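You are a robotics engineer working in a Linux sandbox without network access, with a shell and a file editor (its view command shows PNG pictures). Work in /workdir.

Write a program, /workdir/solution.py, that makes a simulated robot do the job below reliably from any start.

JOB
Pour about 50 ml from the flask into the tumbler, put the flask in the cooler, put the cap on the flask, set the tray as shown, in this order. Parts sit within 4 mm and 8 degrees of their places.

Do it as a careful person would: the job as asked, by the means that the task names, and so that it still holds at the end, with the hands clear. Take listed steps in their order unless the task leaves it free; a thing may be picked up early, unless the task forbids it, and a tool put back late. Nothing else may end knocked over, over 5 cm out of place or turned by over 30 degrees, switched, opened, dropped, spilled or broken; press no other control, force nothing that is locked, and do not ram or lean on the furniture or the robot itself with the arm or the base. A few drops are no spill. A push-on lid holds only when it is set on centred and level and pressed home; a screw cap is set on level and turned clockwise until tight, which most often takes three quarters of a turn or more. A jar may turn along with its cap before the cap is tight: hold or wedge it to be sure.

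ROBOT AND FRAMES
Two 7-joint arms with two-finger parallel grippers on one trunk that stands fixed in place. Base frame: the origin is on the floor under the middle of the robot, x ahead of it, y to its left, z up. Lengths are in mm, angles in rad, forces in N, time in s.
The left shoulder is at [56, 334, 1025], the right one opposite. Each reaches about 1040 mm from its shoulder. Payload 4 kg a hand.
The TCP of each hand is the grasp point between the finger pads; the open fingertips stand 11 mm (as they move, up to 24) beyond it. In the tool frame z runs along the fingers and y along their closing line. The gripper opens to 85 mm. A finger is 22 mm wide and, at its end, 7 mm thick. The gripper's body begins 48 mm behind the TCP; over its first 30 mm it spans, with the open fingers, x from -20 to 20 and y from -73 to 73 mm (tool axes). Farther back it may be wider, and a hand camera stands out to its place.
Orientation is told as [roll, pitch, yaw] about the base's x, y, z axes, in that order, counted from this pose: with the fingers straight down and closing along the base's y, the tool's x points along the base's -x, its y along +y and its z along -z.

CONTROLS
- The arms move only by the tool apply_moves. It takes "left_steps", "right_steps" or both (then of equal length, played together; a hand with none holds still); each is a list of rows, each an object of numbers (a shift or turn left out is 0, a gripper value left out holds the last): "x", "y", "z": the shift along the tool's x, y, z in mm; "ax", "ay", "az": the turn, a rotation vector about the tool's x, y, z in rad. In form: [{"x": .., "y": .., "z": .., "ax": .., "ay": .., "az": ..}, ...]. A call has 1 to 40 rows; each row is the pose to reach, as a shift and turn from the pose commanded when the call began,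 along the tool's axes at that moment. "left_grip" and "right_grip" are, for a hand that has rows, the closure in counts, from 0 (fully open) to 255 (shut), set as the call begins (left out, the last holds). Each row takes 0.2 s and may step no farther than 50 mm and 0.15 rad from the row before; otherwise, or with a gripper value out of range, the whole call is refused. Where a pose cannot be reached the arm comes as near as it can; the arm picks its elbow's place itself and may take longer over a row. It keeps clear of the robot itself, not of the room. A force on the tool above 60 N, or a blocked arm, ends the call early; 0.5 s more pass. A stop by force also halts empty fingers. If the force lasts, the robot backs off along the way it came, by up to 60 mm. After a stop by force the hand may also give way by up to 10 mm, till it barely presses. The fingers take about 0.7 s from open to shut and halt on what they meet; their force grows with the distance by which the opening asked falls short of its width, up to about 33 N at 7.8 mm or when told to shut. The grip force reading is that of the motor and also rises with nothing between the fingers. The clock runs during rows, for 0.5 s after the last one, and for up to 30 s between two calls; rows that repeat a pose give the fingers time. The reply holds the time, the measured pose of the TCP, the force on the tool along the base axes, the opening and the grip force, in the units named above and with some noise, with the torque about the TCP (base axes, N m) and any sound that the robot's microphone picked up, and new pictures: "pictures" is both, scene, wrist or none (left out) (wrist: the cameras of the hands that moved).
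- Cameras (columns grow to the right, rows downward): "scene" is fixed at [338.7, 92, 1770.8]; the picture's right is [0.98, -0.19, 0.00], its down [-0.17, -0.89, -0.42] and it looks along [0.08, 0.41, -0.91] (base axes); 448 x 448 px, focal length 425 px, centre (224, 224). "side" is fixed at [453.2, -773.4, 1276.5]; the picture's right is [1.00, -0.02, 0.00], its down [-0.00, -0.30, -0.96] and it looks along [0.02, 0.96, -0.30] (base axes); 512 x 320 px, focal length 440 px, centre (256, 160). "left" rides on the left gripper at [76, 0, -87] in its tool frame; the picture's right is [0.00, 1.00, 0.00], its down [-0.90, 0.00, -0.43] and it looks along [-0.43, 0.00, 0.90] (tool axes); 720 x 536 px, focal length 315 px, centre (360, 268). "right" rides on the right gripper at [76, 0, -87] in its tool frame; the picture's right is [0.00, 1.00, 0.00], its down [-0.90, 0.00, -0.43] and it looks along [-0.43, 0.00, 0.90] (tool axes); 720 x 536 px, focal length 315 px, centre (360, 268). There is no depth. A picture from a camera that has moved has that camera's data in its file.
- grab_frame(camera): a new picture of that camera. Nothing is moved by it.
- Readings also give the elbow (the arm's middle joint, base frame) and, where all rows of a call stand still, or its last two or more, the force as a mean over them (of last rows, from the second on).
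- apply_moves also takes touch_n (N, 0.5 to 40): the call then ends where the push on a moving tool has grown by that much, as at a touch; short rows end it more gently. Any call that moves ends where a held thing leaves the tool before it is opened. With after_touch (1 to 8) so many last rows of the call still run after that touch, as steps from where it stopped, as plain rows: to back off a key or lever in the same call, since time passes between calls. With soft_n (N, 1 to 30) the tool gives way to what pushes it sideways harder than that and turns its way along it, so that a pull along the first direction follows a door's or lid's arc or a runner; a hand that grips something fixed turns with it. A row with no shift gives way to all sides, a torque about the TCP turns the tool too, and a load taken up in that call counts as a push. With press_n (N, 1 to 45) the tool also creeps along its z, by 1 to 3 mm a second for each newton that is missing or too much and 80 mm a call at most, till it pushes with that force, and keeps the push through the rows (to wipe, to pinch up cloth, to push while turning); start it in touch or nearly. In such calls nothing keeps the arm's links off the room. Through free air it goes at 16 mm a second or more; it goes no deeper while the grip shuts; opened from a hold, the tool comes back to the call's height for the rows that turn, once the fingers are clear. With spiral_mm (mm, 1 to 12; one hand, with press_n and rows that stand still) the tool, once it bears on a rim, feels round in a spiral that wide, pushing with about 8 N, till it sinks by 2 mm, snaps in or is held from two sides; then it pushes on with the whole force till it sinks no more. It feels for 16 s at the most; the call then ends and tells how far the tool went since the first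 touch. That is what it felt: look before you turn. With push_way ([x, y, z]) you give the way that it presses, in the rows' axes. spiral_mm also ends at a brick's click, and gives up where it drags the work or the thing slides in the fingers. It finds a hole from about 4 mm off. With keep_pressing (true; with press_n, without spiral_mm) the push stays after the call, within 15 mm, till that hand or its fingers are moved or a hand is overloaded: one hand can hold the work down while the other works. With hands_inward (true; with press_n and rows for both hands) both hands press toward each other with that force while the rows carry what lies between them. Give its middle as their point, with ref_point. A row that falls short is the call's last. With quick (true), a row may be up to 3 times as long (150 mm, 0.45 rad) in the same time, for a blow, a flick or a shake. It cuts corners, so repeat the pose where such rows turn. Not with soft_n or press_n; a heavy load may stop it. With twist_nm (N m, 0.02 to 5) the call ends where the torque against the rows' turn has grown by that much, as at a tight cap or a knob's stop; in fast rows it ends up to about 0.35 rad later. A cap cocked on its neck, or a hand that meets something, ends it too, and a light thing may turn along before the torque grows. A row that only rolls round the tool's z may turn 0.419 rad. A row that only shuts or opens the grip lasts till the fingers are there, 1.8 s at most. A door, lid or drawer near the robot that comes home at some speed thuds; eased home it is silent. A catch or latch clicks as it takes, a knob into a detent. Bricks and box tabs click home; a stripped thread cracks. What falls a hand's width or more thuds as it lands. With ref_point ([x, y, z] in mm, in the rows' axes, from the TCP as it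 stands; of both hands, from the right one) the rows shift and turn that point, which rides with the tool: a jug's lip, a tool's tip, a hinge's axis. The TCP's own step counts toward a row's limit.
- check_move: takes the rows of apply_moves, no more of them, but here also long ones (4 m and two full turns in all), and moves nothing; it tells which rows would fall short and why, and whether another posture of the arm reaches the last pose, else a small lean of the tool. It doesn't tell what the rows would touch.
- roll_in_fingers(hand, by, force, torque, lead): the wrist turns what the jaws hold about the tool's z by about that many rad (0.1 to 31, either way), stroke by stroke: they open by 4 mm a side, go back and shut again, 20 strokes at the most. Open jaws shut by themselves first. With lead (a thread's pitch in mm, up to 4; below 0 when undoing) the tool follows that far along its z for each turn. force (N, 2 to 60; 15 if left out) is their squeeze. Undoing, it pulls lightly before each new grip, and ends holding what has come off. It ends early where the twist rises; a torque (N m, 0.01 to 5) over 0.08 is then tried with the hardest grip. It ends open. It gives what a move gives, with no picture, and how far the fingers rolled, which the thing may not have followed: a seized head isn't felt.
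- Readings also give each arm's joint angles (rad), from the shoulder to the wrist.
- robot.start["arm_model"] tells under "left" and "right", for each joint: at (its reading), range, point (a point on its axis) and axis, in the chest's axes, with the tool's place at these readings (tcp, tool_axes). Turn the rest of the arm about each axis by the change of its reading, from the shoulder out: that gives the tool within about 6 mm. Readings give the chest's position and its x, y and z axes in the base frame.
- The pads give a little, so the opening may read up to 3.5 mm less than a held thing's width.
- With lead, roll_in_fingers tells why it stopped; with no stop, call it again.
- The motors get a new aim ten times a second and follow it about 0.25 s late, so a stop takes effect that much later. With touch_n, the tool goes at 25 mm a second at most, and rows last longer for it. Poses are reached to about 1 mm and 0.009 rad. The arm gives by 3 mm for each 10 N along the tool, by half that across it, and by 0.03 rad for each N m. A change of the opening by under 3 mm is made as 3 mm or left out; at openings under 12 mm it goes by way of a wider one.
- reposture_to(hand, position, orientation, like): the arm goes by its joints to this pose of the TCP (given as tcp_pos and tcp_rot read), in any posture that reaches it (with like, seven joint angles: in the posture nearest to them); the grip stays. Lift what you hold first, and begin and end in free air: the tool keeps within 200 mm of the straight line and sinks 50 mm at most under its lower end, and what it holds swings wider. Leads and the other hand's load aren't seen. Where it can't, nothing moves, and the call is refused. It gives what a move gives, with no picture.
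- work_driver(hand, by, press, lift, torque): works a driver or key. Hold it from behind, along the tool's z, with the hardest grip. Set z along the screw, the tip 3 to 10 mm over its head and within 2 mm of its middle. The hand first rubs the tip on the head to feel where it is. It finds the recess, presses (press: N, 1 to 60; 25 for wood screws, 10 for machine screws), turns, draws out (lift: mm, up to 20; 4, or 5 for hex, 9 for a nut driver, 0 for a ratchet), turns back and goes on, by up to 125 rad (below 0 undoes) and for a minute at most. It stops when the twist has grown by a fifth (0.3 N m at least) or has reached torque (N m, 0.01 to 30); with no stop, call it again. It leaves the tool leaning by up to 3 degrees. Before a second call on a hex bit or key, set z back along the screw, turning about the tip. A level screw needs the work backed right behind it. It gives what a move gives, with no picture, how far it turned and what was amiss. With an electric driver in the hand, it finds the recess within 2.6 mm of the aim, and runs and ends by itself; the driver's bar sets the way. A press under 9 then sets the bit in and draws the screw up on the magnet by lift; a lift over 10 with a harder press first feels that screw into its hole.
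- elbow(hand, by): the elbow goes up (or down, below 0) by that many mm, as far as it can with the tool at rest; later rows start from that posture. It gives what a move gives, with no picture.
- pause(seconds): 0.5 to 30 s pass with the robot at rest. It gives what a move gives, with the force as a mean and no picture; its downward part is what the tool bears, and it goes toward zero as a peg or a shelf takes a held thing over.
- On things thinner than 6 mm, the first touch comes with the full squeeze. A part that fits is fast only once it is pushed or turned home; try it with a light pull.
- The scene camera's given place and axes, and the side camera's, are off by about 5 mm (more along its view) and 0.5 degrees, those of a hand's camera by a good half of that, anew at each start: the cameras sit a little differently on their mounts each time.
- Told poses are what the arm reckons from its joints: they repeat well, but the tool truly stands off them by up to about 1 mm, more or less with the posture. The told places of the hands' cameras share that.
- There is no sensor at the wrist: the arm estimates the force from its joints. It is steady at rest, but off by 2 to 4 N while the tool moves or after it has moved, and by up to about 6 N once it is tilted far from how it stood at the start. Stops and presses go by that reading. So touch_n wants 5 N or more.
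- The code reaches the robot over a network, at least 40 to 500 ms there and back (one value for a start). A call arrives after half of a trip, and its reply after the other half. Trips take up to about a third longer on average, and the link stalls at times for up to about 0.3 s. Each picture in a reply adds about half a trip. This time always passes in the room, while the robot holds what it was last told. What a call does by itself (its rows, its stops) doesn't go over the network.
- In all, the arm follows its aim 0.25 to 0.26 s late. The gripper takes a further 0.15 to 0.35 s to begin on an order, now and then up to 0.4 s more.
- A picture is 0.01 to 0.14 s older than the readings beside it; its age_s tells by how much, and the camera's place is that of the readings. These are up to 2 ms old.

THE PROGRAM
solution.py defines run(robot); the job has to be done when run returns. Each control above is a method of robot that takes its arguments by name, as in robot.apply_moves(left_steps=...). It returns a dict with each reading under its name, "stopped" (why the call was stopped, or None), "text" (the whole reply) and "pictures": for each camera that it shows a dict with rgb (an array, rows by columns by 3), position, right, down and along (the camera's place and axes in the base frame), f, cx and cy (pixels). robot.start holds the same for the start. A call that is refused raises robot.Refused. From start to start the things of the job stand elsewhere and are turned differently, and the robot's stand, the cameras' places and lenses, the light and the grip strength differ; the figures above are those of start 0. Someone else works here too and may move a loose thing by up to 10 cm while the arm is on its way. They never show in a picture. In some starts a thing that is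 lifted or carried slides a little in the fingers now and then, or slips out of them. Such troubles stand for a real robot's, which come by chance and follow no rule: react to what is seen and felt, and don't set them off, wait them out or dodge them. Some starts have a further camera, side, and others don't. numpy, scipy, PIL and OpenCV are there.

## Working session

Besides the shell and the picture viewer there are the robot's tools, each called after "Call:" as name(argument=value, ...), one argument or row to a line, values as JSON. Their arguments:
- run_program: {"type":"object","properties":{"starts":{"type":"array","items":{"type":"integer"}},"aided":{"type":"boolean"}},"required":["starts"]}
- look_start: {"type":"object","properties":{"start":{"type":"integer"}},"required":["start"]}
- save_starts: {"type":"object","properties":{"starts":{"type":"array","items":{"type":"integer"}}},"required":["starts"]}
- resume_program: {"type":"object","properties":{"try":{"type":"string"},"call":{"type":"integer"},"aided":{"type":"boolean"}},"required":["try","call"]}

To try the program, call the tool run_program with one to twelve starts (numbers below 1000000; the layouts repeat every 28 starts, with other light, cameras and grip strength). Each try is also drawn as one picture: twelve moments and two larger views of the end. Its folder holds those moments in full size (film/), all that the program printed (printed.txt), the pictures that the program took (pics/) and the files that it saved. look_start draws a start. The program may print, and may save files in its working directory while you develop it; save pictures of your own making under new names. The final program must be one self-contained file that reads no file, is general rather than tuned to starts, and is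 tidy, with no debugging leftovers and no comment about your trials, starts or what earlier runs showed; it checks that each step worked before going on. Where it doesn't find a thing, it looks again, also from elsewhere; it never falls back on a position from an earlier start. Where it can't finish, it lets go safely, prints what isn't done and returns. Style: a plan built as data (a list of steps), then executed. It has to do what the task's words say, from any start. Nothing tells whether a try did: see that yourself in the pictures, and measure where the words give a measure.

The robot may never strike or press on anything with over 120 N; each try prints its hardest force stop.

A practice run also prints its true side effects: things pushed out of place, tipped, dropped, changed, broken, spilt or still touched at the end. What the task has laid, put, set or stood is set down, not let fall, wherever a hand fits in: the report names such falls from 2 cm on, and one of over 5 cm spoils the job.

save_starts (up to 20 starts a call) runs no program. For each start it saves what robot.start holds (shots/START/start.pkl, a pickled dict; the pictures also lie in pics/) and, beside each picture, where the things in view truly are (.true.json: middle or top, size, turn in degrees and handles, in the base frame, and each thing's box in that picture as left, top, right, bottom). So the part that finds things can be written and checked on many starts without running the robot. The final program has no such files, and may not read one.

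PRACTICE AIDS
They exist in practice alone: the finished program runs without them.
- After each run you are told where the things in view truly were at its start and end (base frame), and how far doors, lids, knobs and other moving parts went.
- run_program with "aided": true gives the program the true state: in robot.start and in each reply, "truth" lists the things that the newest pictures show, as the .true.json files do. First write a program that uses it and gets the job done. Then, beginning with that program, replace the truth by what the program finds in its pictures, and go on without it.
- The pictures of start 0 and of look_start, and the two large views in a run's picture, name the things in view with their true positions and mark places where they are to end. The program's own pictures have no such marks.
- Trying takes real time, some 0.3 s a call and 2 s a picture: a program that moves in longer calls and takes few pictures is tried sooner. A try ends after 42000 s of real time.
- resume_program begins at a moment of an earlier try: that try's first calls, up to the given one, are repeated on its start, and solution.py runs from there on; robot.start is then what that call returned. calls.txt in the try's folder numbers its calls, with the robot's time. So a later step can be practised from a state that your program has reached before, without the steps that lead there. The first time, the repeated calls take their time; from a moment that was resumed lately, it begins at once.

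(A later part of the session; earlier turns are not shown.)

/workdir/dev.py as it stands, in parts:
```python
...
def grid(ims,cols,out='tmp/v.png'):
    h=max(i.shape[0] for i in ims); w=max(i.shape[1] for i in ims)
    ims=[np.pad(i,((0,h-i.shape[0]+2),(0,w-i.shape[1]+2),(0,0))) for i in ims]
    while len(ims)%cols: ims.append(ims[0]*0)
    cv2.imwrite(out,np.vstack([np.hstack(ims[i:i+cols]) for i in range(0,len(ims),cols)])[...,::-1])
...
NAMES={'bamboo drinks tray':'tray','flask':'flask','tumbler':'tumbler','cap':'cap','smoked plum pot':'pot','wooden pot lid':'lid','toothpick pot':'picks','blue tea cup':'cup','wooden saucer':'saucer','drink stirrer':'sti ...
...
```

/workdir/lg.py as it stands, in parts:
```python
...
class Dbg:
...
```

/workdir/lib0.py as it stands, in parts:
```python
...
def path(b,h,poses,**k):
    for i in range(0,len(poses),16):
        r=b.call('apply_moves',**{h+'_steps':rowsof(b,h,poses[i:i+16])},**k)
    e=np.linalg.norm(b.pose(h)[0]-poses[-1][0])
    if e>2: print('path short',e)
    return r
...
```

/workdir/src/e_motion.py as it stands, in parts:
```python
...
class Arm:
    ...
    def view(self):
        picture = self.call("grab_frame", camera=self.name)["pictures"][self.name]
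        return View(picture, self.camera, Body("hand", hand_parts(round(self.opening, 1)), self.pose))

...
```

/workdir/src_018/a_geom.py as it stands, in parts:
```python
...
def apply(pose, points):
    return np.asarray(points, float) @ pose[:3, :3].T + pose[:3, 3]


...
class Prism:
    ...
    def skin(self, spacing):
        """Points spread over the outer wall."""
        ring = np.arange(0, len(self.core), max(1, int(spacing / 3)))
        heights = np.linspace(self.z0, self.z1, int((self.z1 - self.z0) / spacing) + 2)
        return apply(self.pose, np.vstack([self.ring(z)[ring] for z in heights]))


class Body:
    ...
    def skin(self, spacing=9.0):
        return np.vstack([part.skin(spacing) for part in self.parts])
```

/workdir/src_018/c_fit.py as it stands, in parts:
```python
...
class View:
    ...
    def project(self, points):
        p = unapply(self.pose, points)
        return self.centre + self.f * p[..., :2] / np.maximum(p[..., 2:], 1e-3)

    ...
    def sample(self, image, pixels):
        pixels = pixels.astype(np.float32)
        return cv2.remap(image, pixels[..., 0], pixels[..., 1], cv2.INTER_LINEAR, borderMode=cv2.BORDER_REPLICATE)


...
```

```bash
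cd /workdir && cat src/f_scene.py src/z_plan.py
```

```text
# ---------------------------------------------------------------- keeping track of the things

# What stands on the table besides the block, the easiest to tell first.
LOOSE = ("cup", "pot", "cap", "lid", "saucer", "saucer", "tumbler", "flask", "picks")
# What stands in the block, and where.
IN_BLOCK = (("handle", (-18, 0, 5)), ("stirrer", (22, -24, 5)), ("stirrer", (22, 24, 5)))


def stands(body):
    """Whether a loose thing is upright on the table or in the block."""
    return tilt_of(body.pose) < 0.07 and body.pos[2] < TABLE + (7 if body.kind in dict(IN_BLOCK) else 2.5)


class Scene:
    """Where everything is, and the looking that keeps this true."""

    def __init__(self, robot):
        self.robot = robot
        state = dict(robot.start, sounds="")
        self.arms = [Arm(robot, state, name) for name in ("left", "right")]
        self.workers = self.arms
        self.tray = self.table = self.leaflet = self.room = None
        self.loose, self.seated = [], {}
        self.level = self.juice = 0.0
        self.source = None

    def things(self, *without):
        bodies = [self.tray, self.leaflet, *self.loose, *self.seated.values()]
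        return [body for body in bodies if body and body not in without]

    def nearest(self, kind):
        """The loose thing of that kind that is nearest to the tray."""
        if not any(body.kind == kind for body in self.loose):
            self.find_fallen(kind, self.tray.pos)
        return min((body for body in self.loose if body.kind == kind), key=lambda body: gap(body.pose, self.tray.pose))

    def arm_for(self, spot):
        return min(self.workers, key=lambda arm: np.linalg.norm(arm.shoulder - spot))

    def obstacles(self, *without):
        return self.things(*without) + [self.room]

    def go(self, arm, goal, opening=None, then=()):
        """Take the hand, and what it holds, to the goal on a clear way, such that it can go on through `then`."""
        for other in self.arms:
            if other is not arm and gap(other.pose, other.home) > 20:
                self.rest(other)
        if arm.wound and not arm.held:
            self.rest(arm)
        self.travel(arm, goal, opening, then)

    def travel(self, arm, goal, opening=None, then=()):
        arm.lift_elbow()
        points = arm.bulk(max(arm.opening, opening or 0), arm.held)
        routes = arm.routes(goal, points, self.obstacles(), apply(self.tray.pose, (0, -150, 0)))
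        legs = next((legs for legs in routes if arm.can_follow([*sum(legs, []), goal, *then])), None)
        if legs is None:
            arm.shunned += [goal, *then]
            raise NoWay("there is no clear way for the hand")
        pace = (30.0, 0.1, 2) if arm.held else (45.0, 0.13, 1)
        reply = arm.follow(legs, *pace, opening=opening)
        if reply["stopped"] or stride(arm.pose, goal, 8, 0.04) > 1:
            raise Trouble(f"the hand did not arrive ({reply['stopped'] or 'out of reach'})")

    def rest(self, arm):
        """Raise an empty hand till its way home is clear, and take it there."""
        for _ in range(6):
            poses = [arm.pose_at(joints) for joints in arm.way_home(0.05)]
            if arm.pose[2, 3] > TABLE + 200 and clearance(poses, arm.bulk(), self.obstacles(), 40) >= 40:
                return arm.go_home()
            higher = raised(arm.aim, max(60, TABLE + 210 - arm.aim[2, 3]))
            self.travel(arm, arm.within_reach(shifted(higher, -30 * self.tray.pose[:3, 1])))
        raise Trouble("there is no clear way home for the hand")

    def holder(self):
        return next((arm for arm in self.arms if arm.held), None)

    def look(self, spot, distance, heading=None, arms=None, slant=0.2):
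        """A picture of the spot from about that far, from another place than where the hand is; only with empty hands."""
        if self.holder():
            raise Trouble("there is no looking round with a thing in the hand")
        choices = [(cost + gap(arm.pose, pose) / 1500 + 3 * (gap(arm.pose, pose) < 45), arm, pose)
                   for arm in arms or self.workers for cost, pose in arm.vantages(spot, distance, heading, slant)]
        for _, arm, pose in sorted(choices, key=first):
            if clearance([pose], arm.bulk(85), self.obstacles()) >= 14:
                self.go(arm, pose, 85.0)
                return arm.view()
        raise Trouble("there is no free place to look from")

    def look_round(self, spot, distance):
        """Pictures of the spot from above and from three sides."""
        arm = self.arm_for(spot)
        own = np.arctan2(*(spot - arm.shoulder)[1::-1])
        return [self.look(spot, distance, own + turn, [arm], slant)
                for turn, slant in ((0, 0.0), (1.4, 0.9), (0, 0.9), (-1.4, 0.9))]

    def look_aside(self, arm):
        """Pictures of the table beside the tray, on each side that this arm is the nearest to."""
        ahead = yaw_of(self.tray.pose) + np.pi / 2
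        return [self.look(apply(self.tray.pose, (side * 310, y, 0)), 360, ahead + side * turn, [arm])
                for side in (1, -1) if arm is self.arm_for(apply(self.tray.pose, (side * 300, 0, 0)))
                for y, turn in ((-50, 0.6), (130, -0.6))]

    def spot_tray(self):
        """The tray, roughly: in the scene camera's pictures from before and after the arms go home, else from the hands."""
        camera = Camera()
        views = [View(self.robot.start["pictures"]["scene"], camera)]
        for arm in sorted(self.arms, key=lambda arm: gap(arm.pose, arm.home)):
            arm.go_home()
        views.append(View(self.robot.grab_frame(camera="scene")["pictures"]["scene"], camera))
        for arm, inward in [(None, 0), *itertools.product(self.arms, (0.0, 0.7, 1.3))]:
            if arm:
                swing = -UP * inward * np.sign(arm.shoulder[1])
                lookout = arm.within_reach(turned(turned(arm.home, arm.home[:3, 1] * -0.5, arm.home[:3, 3] + UP * 310),
                                                  swing, arm.shoulder))
                arm.move(lookout, 40)
                views = [arm.view()]
                arm.move(arm.home, 40)
            learn_grey(views)
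            merit, tray = max((search("tray", [view], upright(520, 0, TABLE), (330, 700), np.arange(36) * np.pi / 36)[0]
                               for view in views), key=first)
            if merit > 0.42:
                facing_away = tray.pose[:2, 1] @ tray.pos[:2] > 0
                return tray if facing_away else tray.at(tray.pose @ upright(0, 0, 0, np.pi))
        raise Trouble("the tray is not to be seen")

    def survey(self):
        """Find the tray, calibrate the hands' cameras on it, and find the rest."""
        for arm in self.arms if self.tray else ():
            self.rest(arm)
            arm.camera = Camera()
        self.tray, self.leaflet, self.loose = self.spot_tray(), None, []
        self.room = make("unexplored", self.tray.pose)
        reach = {arm: np.linalg.norm((arm.shoulder - self.tray.pos)[:2]) for arm in self.arms}
        self.workers = [arm for arm in self.arms if reach[arm] <= max(800, min(reach.values()))]
        views = []
        for arm in self.workers:
            own = np.arctan2(*(self.tray.pos - arm.shoulder)[1::-1])
            views += [self.look(self.tray.pos, 320, own + turn, [arm]) for turn in (1.3, 0, -1.3)]
            views += self.look_aside(arm)
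        learn_grey(views, apply(self.tray.pose, [(side * x, y, 0) for side in (1, -1)
                                                 for x in range(180, 401, 20) for y in range(-120, 101, 20)]))
        rough = search("tray", views, self.tray.pose, (40, 40), np.linspace(-0.09, 0.09, 13))[0][1]
        self.tray, backing = calibrate(rough, views)
        if backing < 0.6:
            raise Trouble("the tray does not look as it should")
        turns = np.linspace(-0.28, 0.28, 29)
        self.table = search("table", views, self.tray.pose @ upright(0, 50, 0), (90, 90), turns)[0][1]
        leaflet = search("leaflet", views, self.tray.pose @ upright(0, 140, 0), (130, 70), turns)[0][1]
        self.leaflet = fit(leaflet, views, (4, 4, 0, 0, 0, 0.03), [self.tray], reach=8.0)[0]
        block = self.find("block", views)
        self.loose += [make(kind, block.pose @ upright(*place)) for kind, place in IN_BLOCK]
        for kind in LOOSE:
            self.find(kind, views)
        self.room = make("neighbours", self.table.pose)

    def recognise(self, kind, views, middle, half):
        """Enter the thing among the loose ones if the views show it."""
        found = candidates("juice" if kind == "flask" else kind, views, middle, half, self.things())
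        if not found or found[0][1] < 0.33 or found[0][0] + 2 * found[0][1] < 1.35:
            return None
        body = found[0][2]
        if kind == "flask":
            self.level = body.pos[2] - TABLE
            body = filled_flask(raised(body.pose, -self.level), self.level)
        self.loose.append(body)
        return body

    def find(self, kind, views=(), near=None):
        """Search the views, then new ones from round the place given, then new ones of the whole table."""
        whole = self.table.pose, (445, 210)
        stations = [(apply(self.table.pose, (x, y, 0)), whole)
                    for x, y in ((330, -110), (330, 110), (0, -150), (-330, -110), (-330, 110))]
        if near is not None:
            stations.insert(0, (near, (upright(*near[:2], TABLE), (130, 130))))
        body = views and self.recognise(kind, views, *whole)
        for spot, region in stations:
            if not body:
                views = [self.look(spot, 330, yaw_of(self.table.pose) + np.pi / 2 + turn) for turn in (0.9, 0, -0.9)]
                body = self.recognise(kind, views, *region)
        if not body:
            raise Trouble(f"the {kind} is not to be seen")
        return body

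    def find_fallen(self, kind, near):
        """Look for a thing that may lie any way round: about that place, and then all over the table."""
        if kind not in HUES:
            return self.find(kind, near=np.array([*near[:2], TABLE]))
        spots = [apply(self.table.pose, (x, y, 0)) for x in (-345, -115, 115, 345) for y in (-110, 80)]
        for spot in [near, *sorted(spots, key=lambda spot: np.linalg.norm(spot - near))]:
            views = self.look_round(np.array([*spot[:2], TABLE + 40]), 350)
            merit, rough = fallen(kind, views, spot, self.things())
            if merit > 0.55:
                self.loose.append(rough)
                views = views[::2] + self.look_round(rough.middle, 260)
                self.loose.remove(rough)
                merit, body = fallen(kind, views, rough.middle, self.things())
                print('fallen', kind, '%.2f' % merit, body and (body.middle, 'tilt %.0f' % np.degrees(tilt_of(body.pose))))
                if merit > 0.72:
                    self.loose.append(body)
                    return body
        raise Trouble(f"the {kind} is not to be seen")

    def move_tray(self, pose):
        change = pose @ inverse(self.tray.pose)
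        for body in (self.tray, *self.seated.values()):
            body.pose = change @ body.pose

    def refit_tray(self, view, *others):
        """Correct the tray's place, and that of all that sits on it, by a close picture."""
        others = [*self.things(self.tray), *others]
        if len(Trace(view, self.tray, others, 1)) < 40:
            return None
        for reach in (2.5, 9.0):
            sigma = (0.6 * reach, 0.6 * reach, 0.5, 0, 0, 0.0005 * reach ** 2)
            tray, backing = fit(self.tray, [view], sigma, others, reach=reach)
            if backing > 0.5:
                return self.move_tray(tray.pose)
        raise Trouble("the tray is not seen where it was")

    def confirm(self, body, views, reach=4.0, least=0.38):
        """Correct a resting thing's place by close pictures; tells whether it is there."""
        turn = {"flask": 0.05, "handle": 0.02, "block": 0.02}.get(body.kind, 0)
        tilt = {"stirrer": 0.02, "handle": 0.01}.get(body.kind, 0)
        sigma, pivot = (2.5, 2.5, 0.4, tilt, tilt, turn), body.pos
        if tilt_of(body.pose) > 0.1:
            sigma, pivot = (1.0, 1.0, 0.4, 0.003, 0.003, 0.015), body.middle
        found, backing = fit(body, views, sigma, self.things(body), pivot=pivot, reach=reach)
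        if backing > least:
            body.pose = found.pose
        return backing > least

    def find_again(self, body):
        """Look for a loose thing that is no longer where it was; what stood in the block is sought with the block."""
        block = self.nearest("block")
        group = [other for other in self.loose if gap(other.pose, block.pose) < 40 and stands(other)]
        if body in group:
            self.loose = [other for other in self.loose if other not in group]
            change = self.find("block", near=block.pos).pose @ inverse(block.pose)
            for other in group:
                other.pose = change @ other.pose
            self.loose += [other for other in group if other is not block]
            if body is block or self.confirm(body, [self.look(body.middle, 300, slant=0.6)], least=0.3):
                return
        self.loose.remove(body)
        if stands(body) and body not in group:
            self.find(body.kind, near=body.pos)
        else:
            self.find_fallen(body.kind, body.middle)

    def review(self):
        """Look over the tray and the things that stand on the table, and find those that have been moved."""
        views = [self.look(self.tray.pos, 400, yaw_of(self.tray.pose) + np.pi / 2 + turn) for turn in (0.8, 0, -0.8)]
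        if support([Trace(view, self.tray, self.things(self.tray), 3) for view in views]) < 0.5:
            rough = search("tray", views, self.tray.pose, (120, 120), np.linspace(-0.6, 0.6, 41))[0][1]
            tray, backing = fit(rough, views, (6, 6, 0, 0, 0, 0.04), reach=12.0)
            if backing > 0.4:
                self.move_tray(tray.pose)
        views += [view for arm in self.workers for view in self.look_aside(arm)]
        for body in [body for body in self.loose if stands(body)]:
            if body in self.loose and not self.confirm(body, best_views(body, views, self.things(body), 2), least=0.33):
                self.find_again(body)


# ---------------------------------------------------------------- the plan

class Survey(NamedTuple):
    """The tray, the table and all the things are found."""
    name: str


class Pour(NamedTuple):
    """That many ml go from the flask into the tumbler; the flask stays in the hand for the step `then`."""
    name: str
    ml: float
    then: Put


COOLING = Put("flask in the cooler", "flask", "tray", (*SEATS["cooler"], FLOOR), 32, 2.5)
PLAN = [
    Survey("finding the things"),
    Pour("juice into the tumbler", 50.0, COOLING),
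    COOLING,
    Put("cap on the flask", "cap", "flask in the cooler", (0, 0, 124.6), 14, 0.7, 3.5),
    Put("far saucer", "saucer", "tray", (*SEATS["far saucer"], FLOOR), 5, 1.1),
    Put("near saucer", "saucer", "tray", (*SEATS["near saucer"], FLOOR), 5, 1.1),
    Put("cup on the far saucer", "cup", "far saucer", (0, 0, 12), 4, 2.0),
    Put("tumbler on the near saucer", "tumbler", "near saucer", (0, 0, 12), 4, 2.0),
    Put("plum pot", "pot", "tray", (*SEATS["pot"], FLOOR), 5, 1.2),
    Put("lid on the pot", "lid", "plum pot", (0, 0, 31.0), 5.5, 0.7, 3.0),
    Put("toothpick pot", "picks", "tray", (*SEATS["picks"], FLOOR), 12, 0.8),
    Put("far stirrer", "stirrer", "tray", (*SEATS["far tube"], FLOOR), 28, 0.7),
    Put("near stirrer", "stirrer", "tray", (*SEATS["near tube"], FLOOR), 28, 0.7),
    Put("handle", "handle", "tray", (0, 0, FLOOR), 18, 0.7, 3.5),
]
ACTIONS = {Survey: lambda job, step: job.survey(), Pour: Job.pour, Put: Job.put}
ATTEMPTS = 6


def carry_out(job, step):
    """Do a step; after a trouble plan it another way, or start it afresh from what is seen."""
    afresh = False
    for attempt in range(1, ATTEMPTS + 1):
        try:
            if afresh:
                job.recover()
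            return ACTIONS[type(step)](job, step)
        except Exception as trouble:
            if attempt == ATTEMPTS:
                raise
            print(f"{step.name}: {trouble}; trying again")
            afresh = not isinstance(step, Survey) and (not isinstance(trouble, NoWay) or attempt % 2 == 0)


def run(robot):
    job, left = Job(robot), list(PLAN)
    try:
        while left:
            carry_out(job, left[0])
            del left[0]
    except Exception as trouble:
        print(f"Stopped: {trouble}. Not done: {', '.join(step.name for step in left)}.")
    job.withdraw()
```

```bash
cd /workdir && cat lg.py dev.py t_dbg.py t_run.py sh.py sl.py; ls runs | tr '\n' ' '
```

```text
from dev import *
import sys
np.set_printoptions(precision=1)
class Dbg:
    def __init__(s,r):
        s.r=r; d=L(f'runs/{r}/dbg.pkl'); s.log,s.views,s.fits=d['log'],d['views'],d['fits']
    def view(s,i):
        e=s.views[i]; c=Camera(); c.mount=e['mount']; c.grey=e['grey']; T=e['told']
        v=View(dict(rgb=cv2.imdecode(e['png'],1),position=T[:3,3],right=T[:3,0],down=T[:3,1],along=T[:3,2],f=e['f'],cx=e['centre'][0]+.5,cy=e['centre'][1]+.5),c,Body('hand',hand_parts(round(e['open'],1)),e['hand']))
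        v.things=[s.body(k,p,e) for k,p in e['things']]; v.held=e['held'] and s.body(e['held'][0],e['hand']@e['held'][1],e); return v
    def body(s,k,p,e): return filled_flask(p,e['level']) if k=='flask' else make(k,p)
    def show(s,a,b):
        for e in s.log[a:b]:
            by=[x for x in e['by'] if x not in('play','follow','call','view','<module>')][-2:]
            o=f"{e['n']} {e['arm'][0]} {'/'.join(by)} "
            if e['control']=='grab_frame':
                i=[k for k,v in enumerate(s.views) if v['n']==e['n']]; o+=f'view{i}'
                for f in s.fits:
                    if f['views']==i: d=inverse(f['before'])@f['after']; o+=f" {f['kind']} {f['s']:.2f} {f['after'][:3,3]-f['before'][:3,3]} {np.degrees(np.linalg.norm(rotvec_of(d))):.1f}d"
            else: o+=f"{e['control'] if e['control']!='apply_moves' else ''} {e['opt'] or ''} {e['pose'][:3,3]} w{e['open']} F{e['force']} {e['extra'] or ''}"
            print(o)
    def pics(s,idx,cols=3,sc=.9,crop=None,over=True):
        ims=[]
        for i in idx:
            v=s.view(i); F=[f for f in s.fits if f['views']==[i]]
            B=[s.body(f['kind'],f['after'],s.views[i]) for f in F if f['kind']!='tray'][-1:] if over else []
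            im=overlay(v,B,[t for t in v.things if not B or gap(t.pose,B[0].pose)>9],sc=sc,crop=crop,flip=True); cv2.putText(im,str(i),(5,20),0,.7,(255,255,0),2); ims.append(im)
        grid(ims,cols)
if __name__=='__main__':
    D=Dbg(sys.argv[1]); a=list(map(int,sys.argv[2:]))
    for x,y in zip(a[::2],a[1::2]): D.show(x,y)
import glob,pickle,os
exec(''.join(open(f).read() for f in sorted(glob.glob('/workdir/src/*.py'))),globals())
from vw import L,enh
def loadview(f,mounts):
    d=L(f); st=d['st']; P=d['P']
    h=min(('left','right'),key=lambda h:np.linalg.norm(np.array(st[h+'_tcp_pos'])-P['position']))
    v=View(P,mounts[h],Body('hand',hand_parts(st[h+'_grip_width']),tool_pose(st,h))); v.name=f; v.side=h; v.truth=d.get('truth')
    return v
def overlay(v,bodies,others=(),sc=2,crop=None,match=None,flip=False):
    im=cv2.resize(enh(v.rgb),None,fx=sc,fy=sc,interpolation=cv2.INTER_CUBIC); allp=[]
    for b in bodies:
        if b.kind=='hand': px=v.project(b.lines(v.eye)[:,:3]); w=np.ones(len(px))
        else:
            t=Trace(v,b,[o for o in others if o is not b],3); px=t.pixels
            if not len(t): continue
            o,w=t.match(1.5); w=w*(np.abs(o)<1)
        allp.append(px)
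        for p,k in zip(px,w):
            if np.abs(p).max()<5000: cv2.circle(im,tuple(np.round(((p+.5)*sc-.5)*16).astype(int).tolist()),14,(0,255,0) if k>.5 else (255,0,255),-1,cv2.LINE_AA,4)
    if crop:
        p=np.vstack(allp or [np.array([[360,280.]])]); c=((p.min(0)+p.max(0))/2*sc).astype(int); im=cv2.getRectSubPix(im,(crop,crop) if np.isscalar(crop) else crop,tuple(map(float,c)))
    return im[::-1,::-1].copy() if flip else im
def grid(ims,cols,out='tmp/v.png'):
    h=max(i.shape[0] for i in ims); w=max(i.shape[1] for i in ims)
    ims=[np.pad(i,((0,h-i.shape[0]+2),(0,w-i.shape[1]+2),(0,0))) for i in ims]
    while len(ims)%cols: ims.append(ims[0]*0)
    cv2.imwrite(out,np.vstack([np.hstack(ims[i:i+cols]) for i in range(0,len(ims),cols)])[...,::-1])
np.set_printoptions(precision=2,suppress=True,linewidth=160)
import copy
class Sub(Body):
    def __init__(s,body,i,code):
        p=copy.copy(body.parts[i]); p.edges=code; s.kind=body.kind; s.parts=[p]; s.pose=body.pose; s.full=body
    def hides(s,p,e,m): return s.full.hides(p,e,m)
def dimcols(t,sub):
    """columns: dx,dy,dr(bottom),dz,dr(top) in the part's frame"""
    part=sub.parts[0]; T=sub.pose@part.pose; p=unapply(T,t.points); push=t.push@T[:3,:3]
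    q=np.maximum(np.abs(p[:,:2])-part.half+.0,0)*np.sign(p[:,:2])
    if part.r==0 or (part.wall and part.wall>part.r and part.edges in 'iIfF'):
        a=np.abs(p[:,:2])-part.half; q=(a>=a.max(1,keepdims=True))*np.sign(p[:,:2])
    n=unit(q); u=(p[:,2]-part.z0)/(part.z1-part.z0); r=(push[:,:2]*n).sum(1)
    return push[:,0],push[:,1],r,push[:,2],u
def survey(run):
    d=L(f'runs/{run}/data.pkl'); mounts={h:Camera() for h in('left','right')}; V=[]; T={}
    for e in d:
        for t in e.get('truth') or []:
            p=t.get('centre',t.get('top'))
            if p is not None and not any(k[0]==t['name'] and np.linalg.norm(np.subtract(k[1],p))<5 for k in T): T[(t['name'],tuple(p))]=t
        if e['name']=='scene': S=View(e['P'],Camera()); continue
        h=e['side']; v=View(e['P'],mounts[h],Body('hand',hand_parts(e['st'][h+'_grip_width']),tool_pose(e['st'],h))); v.name=e['name']; v.side=h; V.append(v)
    return S,V,list(T.values()),mounts
NAMES={'bamboo drinks tray':'tray','flask':'flask','tumbler':'tumbler','cap':'cap','smoked plum pot':'pot','wooden pot lid':'lid','toothpick pot':'picks','blue tea cup':'cup','wooden saucer':'saucer','drink stirrer':'stirrer','carrying handle':'handle','drilled block':'block'}
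def truebodies(T):
    out=[]
    for t in T:
        k=NAMES.get(t['name'])
        if k: out.append(make(k,upright(*t['centre'][:2],745 if k in('stirrer','handle') else 740,np.radians(t['yaw']+(90 if k=='block' else 0)))))
    return out
def calibrated(r):
    S,V,T,m=survey(r); mm,tp,told=L('tmp/cal.pkl')[r]
    for h in m: m[h].mount[:]=mm[h]
    for v,t in zip(V,told): v.told=t
    B=[b for b in truebodies(T) if b.kind!='tray']+[make('tray',tp)]
    for t in T:
        if t['name']=='leaflet' and abs(unapply(tp,t['centre'])[0])<300: B.append(make('leaflet',upright(*t['centre'][:2],740,np.radians(t['yaw']))@upright(0,-96,0))); break
    return S,V,B,make('tray',tp)
RUNS=sorted(os.path.basename(os.path.dirname(f)) for f in glob.glob('/workdir/runs/*/data.pkl'))

import pickle,sys,traceback,time
np.set_printoptions(precision=1,suppress=True,linewidth=200)
LOG=[]; VIEWS=[]; JOB=[None]
_call=Arm.call
def call(self,control,**a):
    r=_call(self,control,**a)
    extra={k:v for k,v in r.items() if not k.startswith(('left','right','chest')) and k not in('text','pictures','truth','time_s') and v}
    tail=[l for l in r['text'].split('\n') if not l.startswith(('left','right','chest','time_s','truth'))]
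    if control=='check_move': tail=[r['text']]
    LOG.append(dict(aim=self.aim.copy(),steps=a.get(self.name+'_steps'),n=len(LOG),arm=self.name,control=control,opt={k:v for k,v in a.items() if 'steps' not in k},rows=len(a.get(self.name+'_steps',())),t=r.get('time_s'),pose=self.pose,open=self.opening,force=self.state[self.name+'_wrist_force'],q=self.joints,extra=extra,tail=tail,truth=r.get('truth'),by=[f.name for f in traceback.extract_stack()[-6:-1]]))
    return r
Arm.call=call
_view=Arm.view
def view(self):
    v=_view(self); j=JOB[0]
    VIEWS.append(dict(n=len(LOG)-1,png=cv2.imencode('.png',v.rgb)[1],told=v.told.copy(),f=v.f,centre=v.centre,side=self.name,hand=v.hand.pose,open=self.opening,mount=self.camera.mount,grey=self.camera.grey,level=j.level,table=j.table and j.table.pose,
      things=[(b.kind,b.pose.copy()) for b in j.things()],held=self.held and (self.held.kind,self.held.pose.copy()),by=[f.name for f in traceback.extract_stack()[-4:-1]]))
    v.n=len(VIEWS)-1
    return v
Arm.view=view
_fit=fit; FITS=[]
def fit(body,views,sigma,*a,**k):
    b,s=_fit(body,views,sigma,*a,**k)
    FITS.append(dict(kind=body.kind,views=[getattr(v,'n',-1) for v in views],before=body.pose.copy(),after=b.pose.copy(),s=s,sigma=sigma,by=traceback.extract_stack()[-2].name))
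    return b,s
def save(): pickle.dump(dict(log=LOG,views=VIEWS,fits=FITS),open('dbg.pkl','wb'))

_tr=dict(ACTIONS)
def _loud(f):
    def g(job,step):
        try: return f(job,step)
        except Trouble: raise
        except Exception: traceback.print_exc(limit=-3,file=sys.stdout); raise
    return g
for _k in _tr: ACTIONS[_k]=_loud(_tr[_k])
_run=run
_init=Job.__init__
def __init__(self,robot): _init(self,robot); JOB[0]=self
Job.__init__=__init__
_co=carry_out
def carry_out(job,step):
    n=len(LOG); _co(job,step); OUT.append('%s %d'%(step.name[:9],len(LOG)-n)+(' %.1f'%np.linalg.norm((job.seated[step.name].pos-job.place(step)[:3,3])[:2]) if step.name in job.seated else ''))
OUT=[]
def run(robot):
    try: _run(robot)
    finally: save(); print(' | '.join(OUT))
from lg import *
def show(r,a,b,names=()):
    D=Dbg(r); last={}
    for e in D.log[a:b]:
        by='/'.join([x for x in e['by'] if x not in('play','follow','call','view','<module>','<listcomp>','<genexpr>')][-2:])
        o=f"{e['n']} {e['arm'][0]} {by} "
        if e['control']=='check_move':
            if 'short' in e['tail'][0]: print(o,'SHORT')
            continue
        if e['control']=='grab_frame':
            i=[k for k,v in enumerate(D.views) if v['n']==e['n']]; o+=f'view{i}'
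            F=[f for f in D.fits if f['views'] and i and f['views'][-1]==i[0] or f['views']==i]
            for f in F[:3]: o+=f" {f['kind']} {f['s']:.2f} {np.round(f['after'][:3,3]).astype(int).tolist()}"
            for t in e['truth'] or ():
                if t['name'] in names and (t['centre'],t['tilt'])!=last.get(t['name']): last[t['name']]=(t['centre'],t['tilt']); o+=f" T:{t['name'][:7]}{[int(x) for x in t['centre']]} t{t['tilt']}"
        else:
            st=e['extra'].get('stopped','')
            o+=f"{e['control'][:6] if e['control']!='apply_moves' else e['rows']} {np.round(e['pose'][:3,3]).astype(int).tolist()} h{np.degrees(heading_of(e['pose'])):.0f} w{e['open']:.0f} F{np.round(e['force']).astype(int).tolist()} q{np.round(e['q'],1).tolist()} {st[11:70]} {e['extra'].get('heard','')}"
        print(o)
if __name__=='__main__': show(sys.argv[1],int(sys.argv[2]),int(sys.argv[3]),sys.argv[4:])
from lg import *
TN={v:k for k,v in NAMES.items()}
def slides(r):
    D=Dbg(r); o=[]
    # held intervals
    i=0; V=D.views
    while i<len(V):
        if not V[i]['held']: i+=1; continue
        k=V[i]['held'][0]; j=i
        while j+1<len(V) and V[j+1]['held'] and V[j+1]['held'][0]==k: j+=1
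        a=max(n for n in range(V[i]['n']) if 'grip' in D.log[n]['by'] and 'close_on' in D.log[n]['by']); last=None; ev=[]
        for e in D.log[a:V[j]['n']+1]:
            T=[t for t in e['truth'] or [] if t['name']==TN[k]]
            if not T or e['control']!='apply_moves': continue
            t=min(T,key=lambda t:np.linalg.norm(t['centre']-e['pose'][:3,3])); p=unapply(e['pose'],t['centre'])
            if last is None: R=upright(0,0,0,heading_of(e['pose']))[:3,:3].T@e['pose'][:3,:3]; last=p
            if np.linalg.norm(p-last)>2.2: ev.append(f"#{e['n']}{[x for x in e['by'] if x in('close_on','travel','seat','dip')][-1:]}{(R@(p-last)).round().astype(int).tolist()}t{t.get('tilt')}".replace("'","").replace(' ','')); last=p
        if ev: o.append(k+' '+' '.join(ev[:5]))
        i=j+1
    print(r,' | '.join(o))
for r in sys.argv[1:]: slides(r)
003_start6 004_start6 005_start6 006_start6 007_start0 007_start1 007_start3 007_start5 008_start3 009_start0 009_start1 009_start14 009_start3 010_start3 011_start0 011_start1 011_start3 011_start5 012_start28 012_start30 012_start31 012_start35 012_start37 012_start42 012_start48 012_start52 013_start30 013_start31 013_start35 013_start37 013_start52 013_start60 013_start63 013_start66 013_start69 013_start71 013_start73 013_start74 014_start52 015_start31 015_start35 015_start5 015_start52 015_start60 015_start69 016_start100 016_start103 016_start105 016_start106 016_start107 016_start109 016_start110 016_start111 016_start92 016_start93 016_start95 016_start96 017_start0 017_start1 017_start3 017_start5 017_start6 018_start14 018_start3 018_start30 018_start35 018_start37 018_start5 019_start14 019_start3 019_start30 019_start35 019_start37 019_start5 
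```

```bash
cd /workdir && cat > cupv.py <<'E'
from lg import *
TN={v:k for k,v in NAMES.items()}
def tviews(r,kind):
    D=Dbg(r); out=[]
    for i,e in enumerate(D.views):
        T=[t for t in D.log[e['n']]['truth'] or [] if t['name']==TN[kind]]
        if not T: continue
        by=e['by']
        if e['held'] and e['held'][0]==kind: out.append((i,'held',T[0]))
        elif any(f['kind']==kind and f['views']==[i] for f in D.fits): out.append((i,by[-2] if by[-1]=='view' else by[-1],T[0]))
    return D,out
if __name__=='__main__':
    D,o=tviews(sys.argv[1],sys.argv[2])
    for i,k,t in o: print(i,k,t)
E
python cupv.py 019_start5 cup; python cupv.py 016_start100 cup
```

```text
85 take {'name': 'blue tea cup', 'centre': [623.0, 111.0, 774.0], 'size': [54.0, 53.0, 68.0], 'yaw': 163.0, 'tilt': 0, 'foot_top_z': [740.0, 808.0]}
89 take {'name': 'blue tea cup', 'centre': [623.0, 111.0, 774.0], 'size': [54.0, 53.0, 68.0], 'yaw': 163.0, 'tilt': 0, 'foot_top_z': [740.0, 808.0]}
90 close_on {'name': 'blue tea cup', 'centre': [623.0, 111.0, 774.0], 'size': [54.0, 53.0, 68.0], 'yaw': 163.0, 'tilt': 0, 'foot_top_z': [740.0, 808.0]}
91 held {'name': 'blue tea cup', 'centre': [623.0, 110.0, 791.0], 'size': [54.0, 53.0, 68.0], 'yaw': 164.0, 'tilt': 0, 'foot_top_z': [757.0, 826.0]}
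92 held {'name': 'blue tea cup', 'centre': [610.0, 3.0, 819.0], 'size': [54.0, 53.0, 68.0], 'yaw': 148.0, 'tilt': 0, 'foot_top_z': [785.0, 853.0]}
93 held {'name': 'blue tea cup', 'centre': [611.0, 3.0, 802.0], 'size': [54.0, 53.0, 68.0], 'yaw': 148.0, 'tilt': 0, 'foot_top_z': [767.0, 836.0]}
94 held {'name': 'blue tea cup', 'centre': [609.0, 5.0, 797.0], 'size': [54.0, 53.0, 68.0], 'yaw': 148.0, 'tilt': 3, 'foot_top_z': [762.0, 833.0]}
95 held {'name': 'blue tea cup', 'centre': [608.0, 5.0, 804.0], 'size': [54.0, 53.0, 68.0], 'yaw': 148.0, 'tilt': 3, 'foot_top_z': [769.0, 840.0]}
96 held {'name': 'blue tea cup', 'centre': [611.0, 3.0, 794.0], 'size': [54.0, 53.0, 68.0], 'yaw': 148.0, 'tilt': 1, 'foot_top_z': [760.0, 829.0]}
97 held {'name': 'blue tea cup', 'centre': [610.0, 3.0, 801.0], 'size': [54.0, 53.0, 68.0], 'yaw': 148.0, 'tilt': 1, 'foot_top_z': [767.0, 835.0]}
98 held {'name': 'blue tea cup', 'centre': [609.0, 4.0, 797.0], 'size': [54.0, 53.0, 68.0], 'yaw': 149.0, 'tilt': 4, 'foot_top_z': [761.0, 833.0]}
99 held {'name': 'blue tea cup', 'centre': [608.0, 5.0, 803.0], 'size': [54.0, 53.0, 68.0], 'yaw': 149.0, 'tilt': 4, 'foot_top_z': [767.0, 839.0]}
100 held {'name': 'blue tea cup', 'centre': [602.0, 7.0, 798.0], 'size': [54.0, 53.0, 68.0], 'yaw': 149.0, 'tilt': 8, 'foot_top_z': [760.0, 835.0]}
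101 inspect {'name': 'blue tea cup', 'centre': [604.0, 7.0, 797.0], 'size': [54.0, 53.0, 68.0], 'yaw': 148.0, 'tilt': 11, 'foot_top_z': [758.0, 836.0]}
39 take {'name': 'blue tea cup', 'centre': [333.0, 659.0, 774.0], 'size': [54.0, 53.0, 68.0], 'yaw': -19.0, 'tilt': 0, 'foot_top_z': [740.0, 808.0]}
40 close_on {'name': 'blue tea cup', 'centre': [333.0, 659.0, 774.0], 'size': [54.0, 53.0, 68.0], 'yaw': -19.0, 'tilt': 0, 'foot_top_z': [740.0, 808.0]}
41 held {'name': 'blue tea cup', 'centre': [333.0, 659.0, 791.0], 'size': [54.0, 53.0, 68.0], 'yaw': -19.0, 'tilt': 0, 'foot_top_z': [757.0, 826.0]}
42 held {'name': 'blue tea cup', 'centre': [417.0, 571.0, 818.0], 'size': [54.0, 53.0, 68.0], 'yaw': -36.0, 'tilt': 1, 'foot_top_z': [783.0, 852.0]}
43 held {'name': 'blue tea cup', 'centre': [417.0, 572.0, 801.0], 'size': [54.0, 53.0, 68.0], 'yaw': -36.0, 'tilt': 0, 'foot_top_z': [767.0, 835.0]}
44 held {'name': 'blue tea cup', 'centre': [417.0, 572.0, 794.0], 'size': [54.0, 53.0, 68.0], 'yaw': -36.0, 'tilt': 0, 'foot_top_z': [760.0, 829.0]}
45 inspect {'name': 'blue tea cup', 'centre': [417.0, 571.0, 794.0], 'size': [54.0, 53.0, 68.0], 'yaw': -37.0, 'tilt': 0, 'foot_top_z': [760.0, 828.0]}
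```

```bash
cd /workdir && cat > t1.py <<'E'
from cupv import *
ims=[]
for r,idx in (('019_start5',(89,90,91)),('016_start100',(39,41,45))):
    D=Dbg(r)
    for i in idx:
        v=D.view(i); b=v.held or [t for t in v.things if t.kind=='cup'][0]
        px=v.project(apply(b.pose,b.skin())); c=(px.min(0)+px.max(0))/2; s=int((px.max(0)-px.min(0)).max()*1.15)
        im=cv2.getRectSubPix(enh(v.rgb),(s,s),tuple(map(float,c))); im=cv2.resize(im,(520,520),interpolation=cv2.INTER_CUBIC)[::-1,::-1].copy()
        ims.append(im)
grid(ims,3)
E
python t1.py
```

```text
(no output)
```

View /workdir/tmp/v.png

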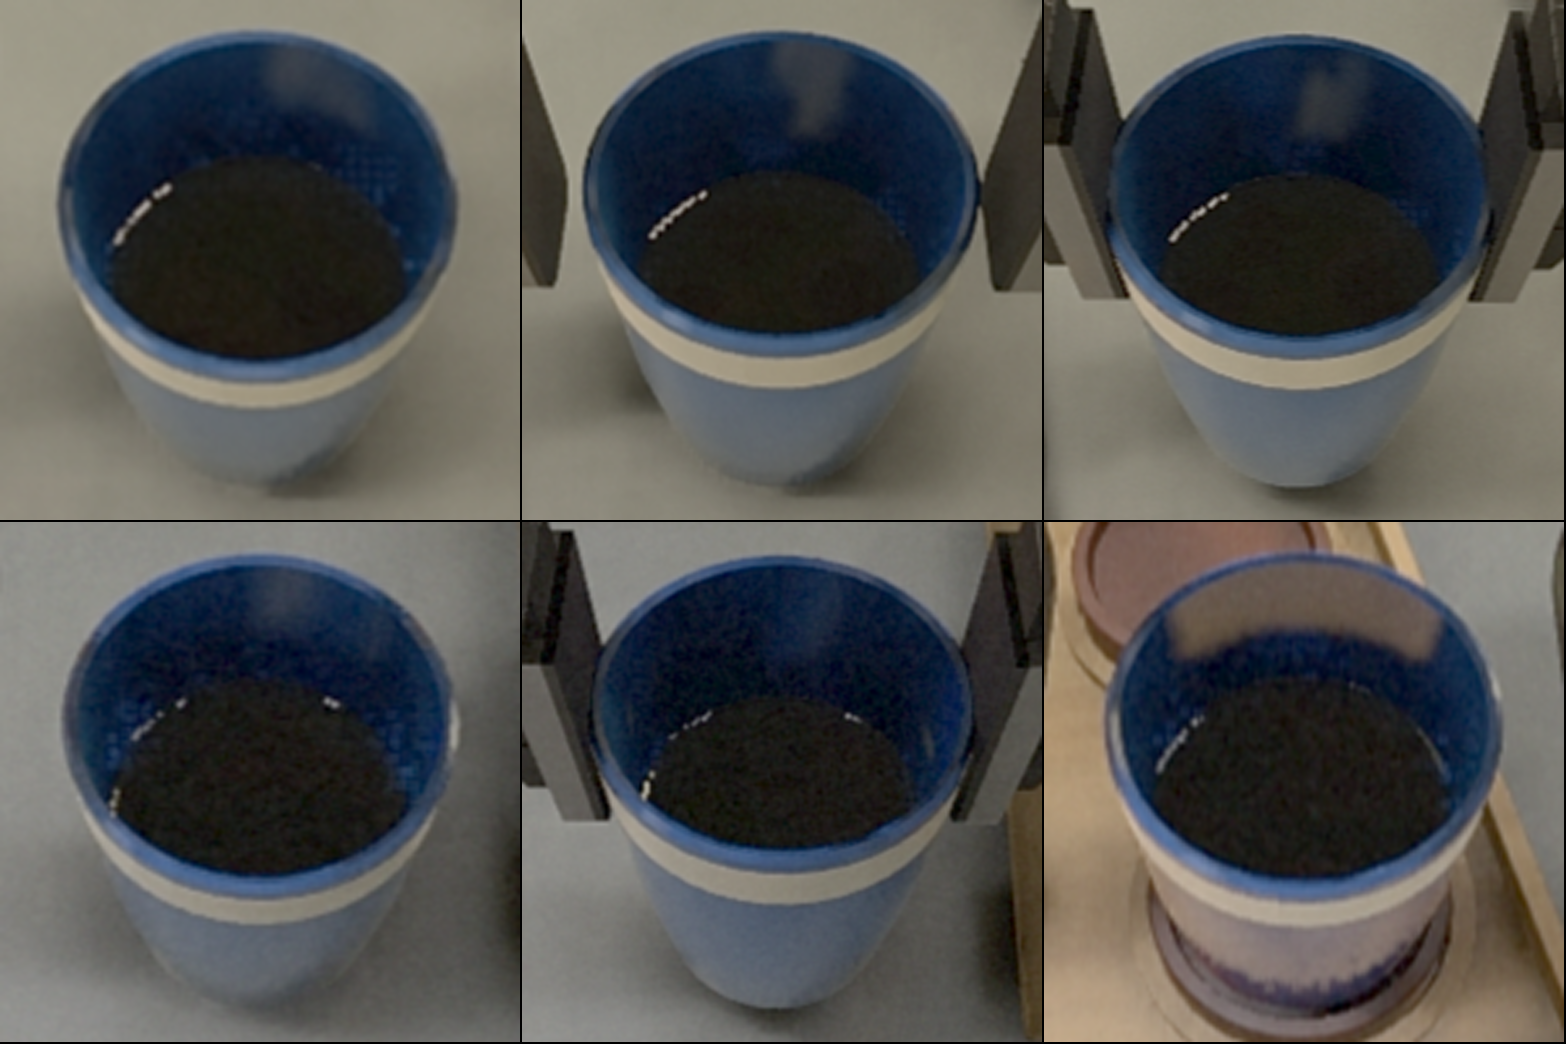

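```bash
cd /workdir && cat > coll.py <<'E'
from cupv import *
import sys
kind=sys.argv[1]; out=[]
for r in sorted(os.listdir('runs')):
    if r[:3]<'012' or not os.path.exists(f'runs/{r}/dbg.pkl'): continue
    try: D,o=tviews(r,kind)
    except Exception as e: print(r,e); continue
    for i,k,t in o:
        e=D.views[i]; F=[f for f in D.fits if f['views']==[i]]
        out.append(dict(r=r,i=i,k=k,t=t,e=e,F=F,by=D.log[e['n']]['by']))
pickle.dump(out,open(f'tmp/{kind}_views.pkl','wb')); print(len(out))
import collections; print(collections.Counter(o['k'] for o in out))
E
python coll.py cup; python coll.py tumbler
```

```text
333
Counter({'held': 184, 'take': 57, 'close_on': 44, 'inspect': 26, 'put': 17, 'look': 5})
525
Counter({'held': 208, 'watch': 146, 'take': 67, 'close_on': 51, 'inspect': 26, 'put': 15, 'look': 12})
```

```bash
cd /workdir && cat > cu.py <<'E'
from lg import *
_D=Dbg.__new__(Dbg)
def mk(o):
    _D.views=[o['e']]; return _D.view(0)
def load(kind): return L(f'tmp/{kind}_views.pkl')
E
cat > t1.py <<'E'
from cu import *
O=[o for o in load('cup') if o['k']=='close_on']
rs=np.arange(14,30,.1); zs=np.r_[np.arange(-2,70,.1)]
A=np.zeros((2,len(zs),len(rs)))
for o in O:
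    v=mk(o); c=np.array([*o['t']['centre'][:2],740.])
    # centre sideways by old fit
    f=[f for f in o['F'] if f['kind']=='cup'][-1]; c=f['after'][:3,3].copy(); c[2]=740
    a0=np.arctan2(*(v.eye-c)[1::-1])
    g=np.sqrt(sum(cv2.Sobel(v.smooth,cv2.CV_32F,dx,1-dx,scale=1/8)**2 for dx in(0,1)).sum(-1)); g=np.minimum(g,.05)
    for h,angs in enumerate((np.linspace(-1.3,1.3,27),np.linspace(1.7,2*np.pi-1.7,27))):
        for a in angs:
            P=c+np.stack(np.broadcast_arrays(rs[None]*np.cos(a0+a),rs[None]*np.sin(a0+a),zs[:,None]),-1)
            A[h]+=v.sample(g,v.project(P))
ims=[]
for h in range(2):
    im=(A[h]/A.max()*255).astype(np.uint8)[::-1]
    for part in (im[:200],im[-200:]):
        ims.append(cv2.applyColorMap(cv2.resize(part,None,fx=2.4,fy=2.4),cv2.COLORMAP_JET)[...,::-1])
from scipy.ndimage import maximum_filter
for h in range(2):
    m=(A[h]==maximum_filter(A[h],9))&(A[h]>.3*A.max())
    for i,j in zip(*np.nonzero(m)): print(h,'z %.1f r %.1f'%(zs[i],rs[j]),round(A[h,i,j]/A.max(),2))
grid(ims,4)
E
python t1.py
```

```text
0 z 0.2 r 22.9 0.66
0 z 0.7 r 15.8 0.41
0 z 4.8 r 16.4 0.41
0 z 7.1 r 21.8 0.62
0 z 11.2 r 17.3 0.42
0 z 11.7 r 26.9 0.5
0 z 15.2 r 21.0 0.6
0 z 18.5 r 25.0 0.65
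0 z 19.9 r 25.1 0.65
0 z 20.7 r 25.1 0.65
0 z 22.0 r 29.6 0.33
0 z 23.8 r 25.4 0.65
0 z 25.0 r 20.5 0.56
0 z 28.9 r 29.2 0.34
0 z 31.1 r 20.2 0.59
0 z 32.9 r 28.8 0.34
0 z 33.3 r 14.1 0.41
0 z 33.5 r 20.4 0.6
0 z 34.0 r 20.5 0.6
0 z 34.3 r 24.3 0.68
0 z 35.2 r 16.9 0.48
0 z 36.1 r 20.5 0.59
0 z 36.4 r 28.8 0.35
0 z 42.2 r 23.6 0.73
0 z 44.0 r 23.4 0.73
0 z 46.2 r 14.5 0.47
0 z 47.6 r 17.9 0.6
0 z 47.7 r 22.8 0.83
0 z 52.1 r 17.4 0.56
0 z 52.3 r 29.9 0.39
0 z 53.2 r 17.3 0.57
0 z 54.3 r 26.0 0.66
0 z 54.8 r 21.9 0.74
0 z 57.5 r 27.2 0.79
0 z 58.2 r 17.0 0.48
0 z 59.4 r 21.0 0.7
0 z 61.3 r 16.7 0.49
0 z 62.9 r 16.5 0.49
0 z 63.3 r 26.1 0.75
0 z 63.7 r 29.9 0.33
0 z 65.8 r 20.0 0.57
0 z 66.4 r 27.1 0.98
0 z 67.1 r 15.7 0.49
0 z 67.5 r 19.6 0.58
0 z 68.1 r 24.9 0.92
0 z 68.1 r 29.9 0.3
0 z 68.2 r 22.4 0.44
0 z 68.6 r 16.4 0.49
0 z 69.9 r 15.6 0.49
0 z 69.9 r 19.2 0.56
0 z 69.9 r 26.9 0.87
1 z -2.0 r 18.4 0.47
1 z -2.0 r 25.2 0.49
1 z -1.5 r 15.0 0.49
1 z -0.5 r 19.4 0.46
1 z -0.3 r 14.0 0.49
1 z 0.4 r 19.3 0.46
1 z 0.6 r 21.3 0.45
1 z 1.2 r 14.7 0.49
1 z 1.8 r 19.1 0.46
1 z 2.4 r 19.0 0.46
1 z 3.3 r 18.9 0.46
1 z 3.4 r 18.1 0.46
1 z 3.4 r 24.0 0.51
1 z 3.5 r 26.7 0.47
1 z 5.0 r 20.4 0.46
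1 z 5.6 r 23.4 0.51
1 z 5.7 r 29.8 0.58
1 z 6.3 r 29.7 0.58
1 z 7.9 r 17.7 0.45
1 z 8.7 r 19.9 0.45
1 z 8.7 r 22.6 0.51
1 z 9.6 r 17.2 0.45
1 z 10.6 r 29.1 0.59
1 z 10.9 r 14.0 0.46
1 z 11.4 r 19.8 0.45
1 z 11.9 r 25.0 0.47
1 z 12.5 r 21.9 0.51
1 z 13.5 r 16.6 0.45
1 z 14.0 r 14.0 0.46
1 z 14.5 r 24.0 0.47
1 z 14.6 r 18.1 0.46
1 z 14.9 r 16.6 0.45
1 z 14.9 r 28.2 0.59
1 z 15.0 r 14.0 0.46
1 z 15.9 r 28.0 0.59
1 z 16.4 r 21.0 0.51
1 z 16.6 r 14.0 0.45
1 z 17.2 r 17.3 0.46
1 z 18.7 r 20.6 0.52
1 z 18.7 r 27.6 0.6
1 z 18.9 r 23.1 0.45
1 z 20.0 r 14.0 0.45
1 z 20.0 r 18.4 0.45
1 z 20.1 r 14.8 0.44
1 z 20.4 r 22.7 0.45
1 z 20.9 r 27.2 0.59
1 z 21.3 r 17.9 0.46
1 z 21.7 r 14.0 0.44
1 z 21.8 r 15.8 0.45
1 z 22.3 r 22.6 0.45
1 z 22.6 r 23.7 0.45
1 z 23.6 r 17.4 0.45
1 z 26.9 r 21.3 0.44
1 z 28.0 r 22.9 0.44
1 z 28.8 r 22.8 0.44
1 z 31.3 r 29.9 0.43
1 z 31.7 r 14.8 0.43
1 z 33.8 r 14.6 0.43
1 z 36.3 r 14.2 0.42
1 z 36.7 r 16.3 0.46
1 z 38.2 r 14.1 0.42
1 z 38.5 r 29.2 0.39
1 z 39.7 r 23.8 0.79
1 z 40.4 r 15.5 0.45
1 z 41.0 r 27.2 0.38
1 z 41.5 r 25.8 0.38
1 z 42.0 r 17.2 0.43
1 z 42.0 r 27.7 0.38
1 z 42.7 r 15.4 0.45
1 z 43.7 r 14.8 0.45
1 z 44.2 r 16.8 0.42
1 z 45.1 r 27.8 0.38
1 z 45.9 r 26.1 0.38
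1 z 46.0 r 14.0 0.45
1 z 46.5 r 29.9 0.52
1 z 48.2 r 29.6 0.51
1 z 48.5 r 16.9 0.49
1 z 50.0 r 26.0 0.37
1 z 50.6 r 24.4 0.37
1 z 50.8 r 16.8 0.49
1 z 52.2 r 14.0 0.5
1 z 52.2 r 23.9 0.36
1 z 53.9 r 19.1 0.57
1 z 54.5 r 28.1 0.49
1 z 55.0 r 14.0 0.48
1 z 55.6 r 23.4 0.36
1 z 56.0 r 18.7 0.56
1 z 56.6 r 29.9 0.66
1 z 57.1 r 25.5 0.37
1 z 58.0 r 14.0 0.46
1 z 58.3 r 25.2 0.37
1 z 59.1 r 20.0 0.53
1 z 60.2 r 24.2 0.37
1 z 60.4 r 22.5 0.36
1 z 60.8 r 14.4 0.49
1 z 61.8 r 19.6 0.52
1 z 62.9 r 23.8 0.36
1 z 63.5 r 16.5 0.53
1 z 64.6 r 19.0 0.51
1 z 65.1 r 22.6 0.36
1 z 65.4 r 16.5 0.51
1 z 66.9 r 18.6 0.5
1 z 67.3 r 15.2 0.51
1 z 67.7 r 26.9 1.0
1 z 67.8 r 15.0 0.51
1 z 68.0 r 24.9 0.91
1 z 68.5 r 20.7 0.34
1 z 69.3 r 14.4 0.51
```

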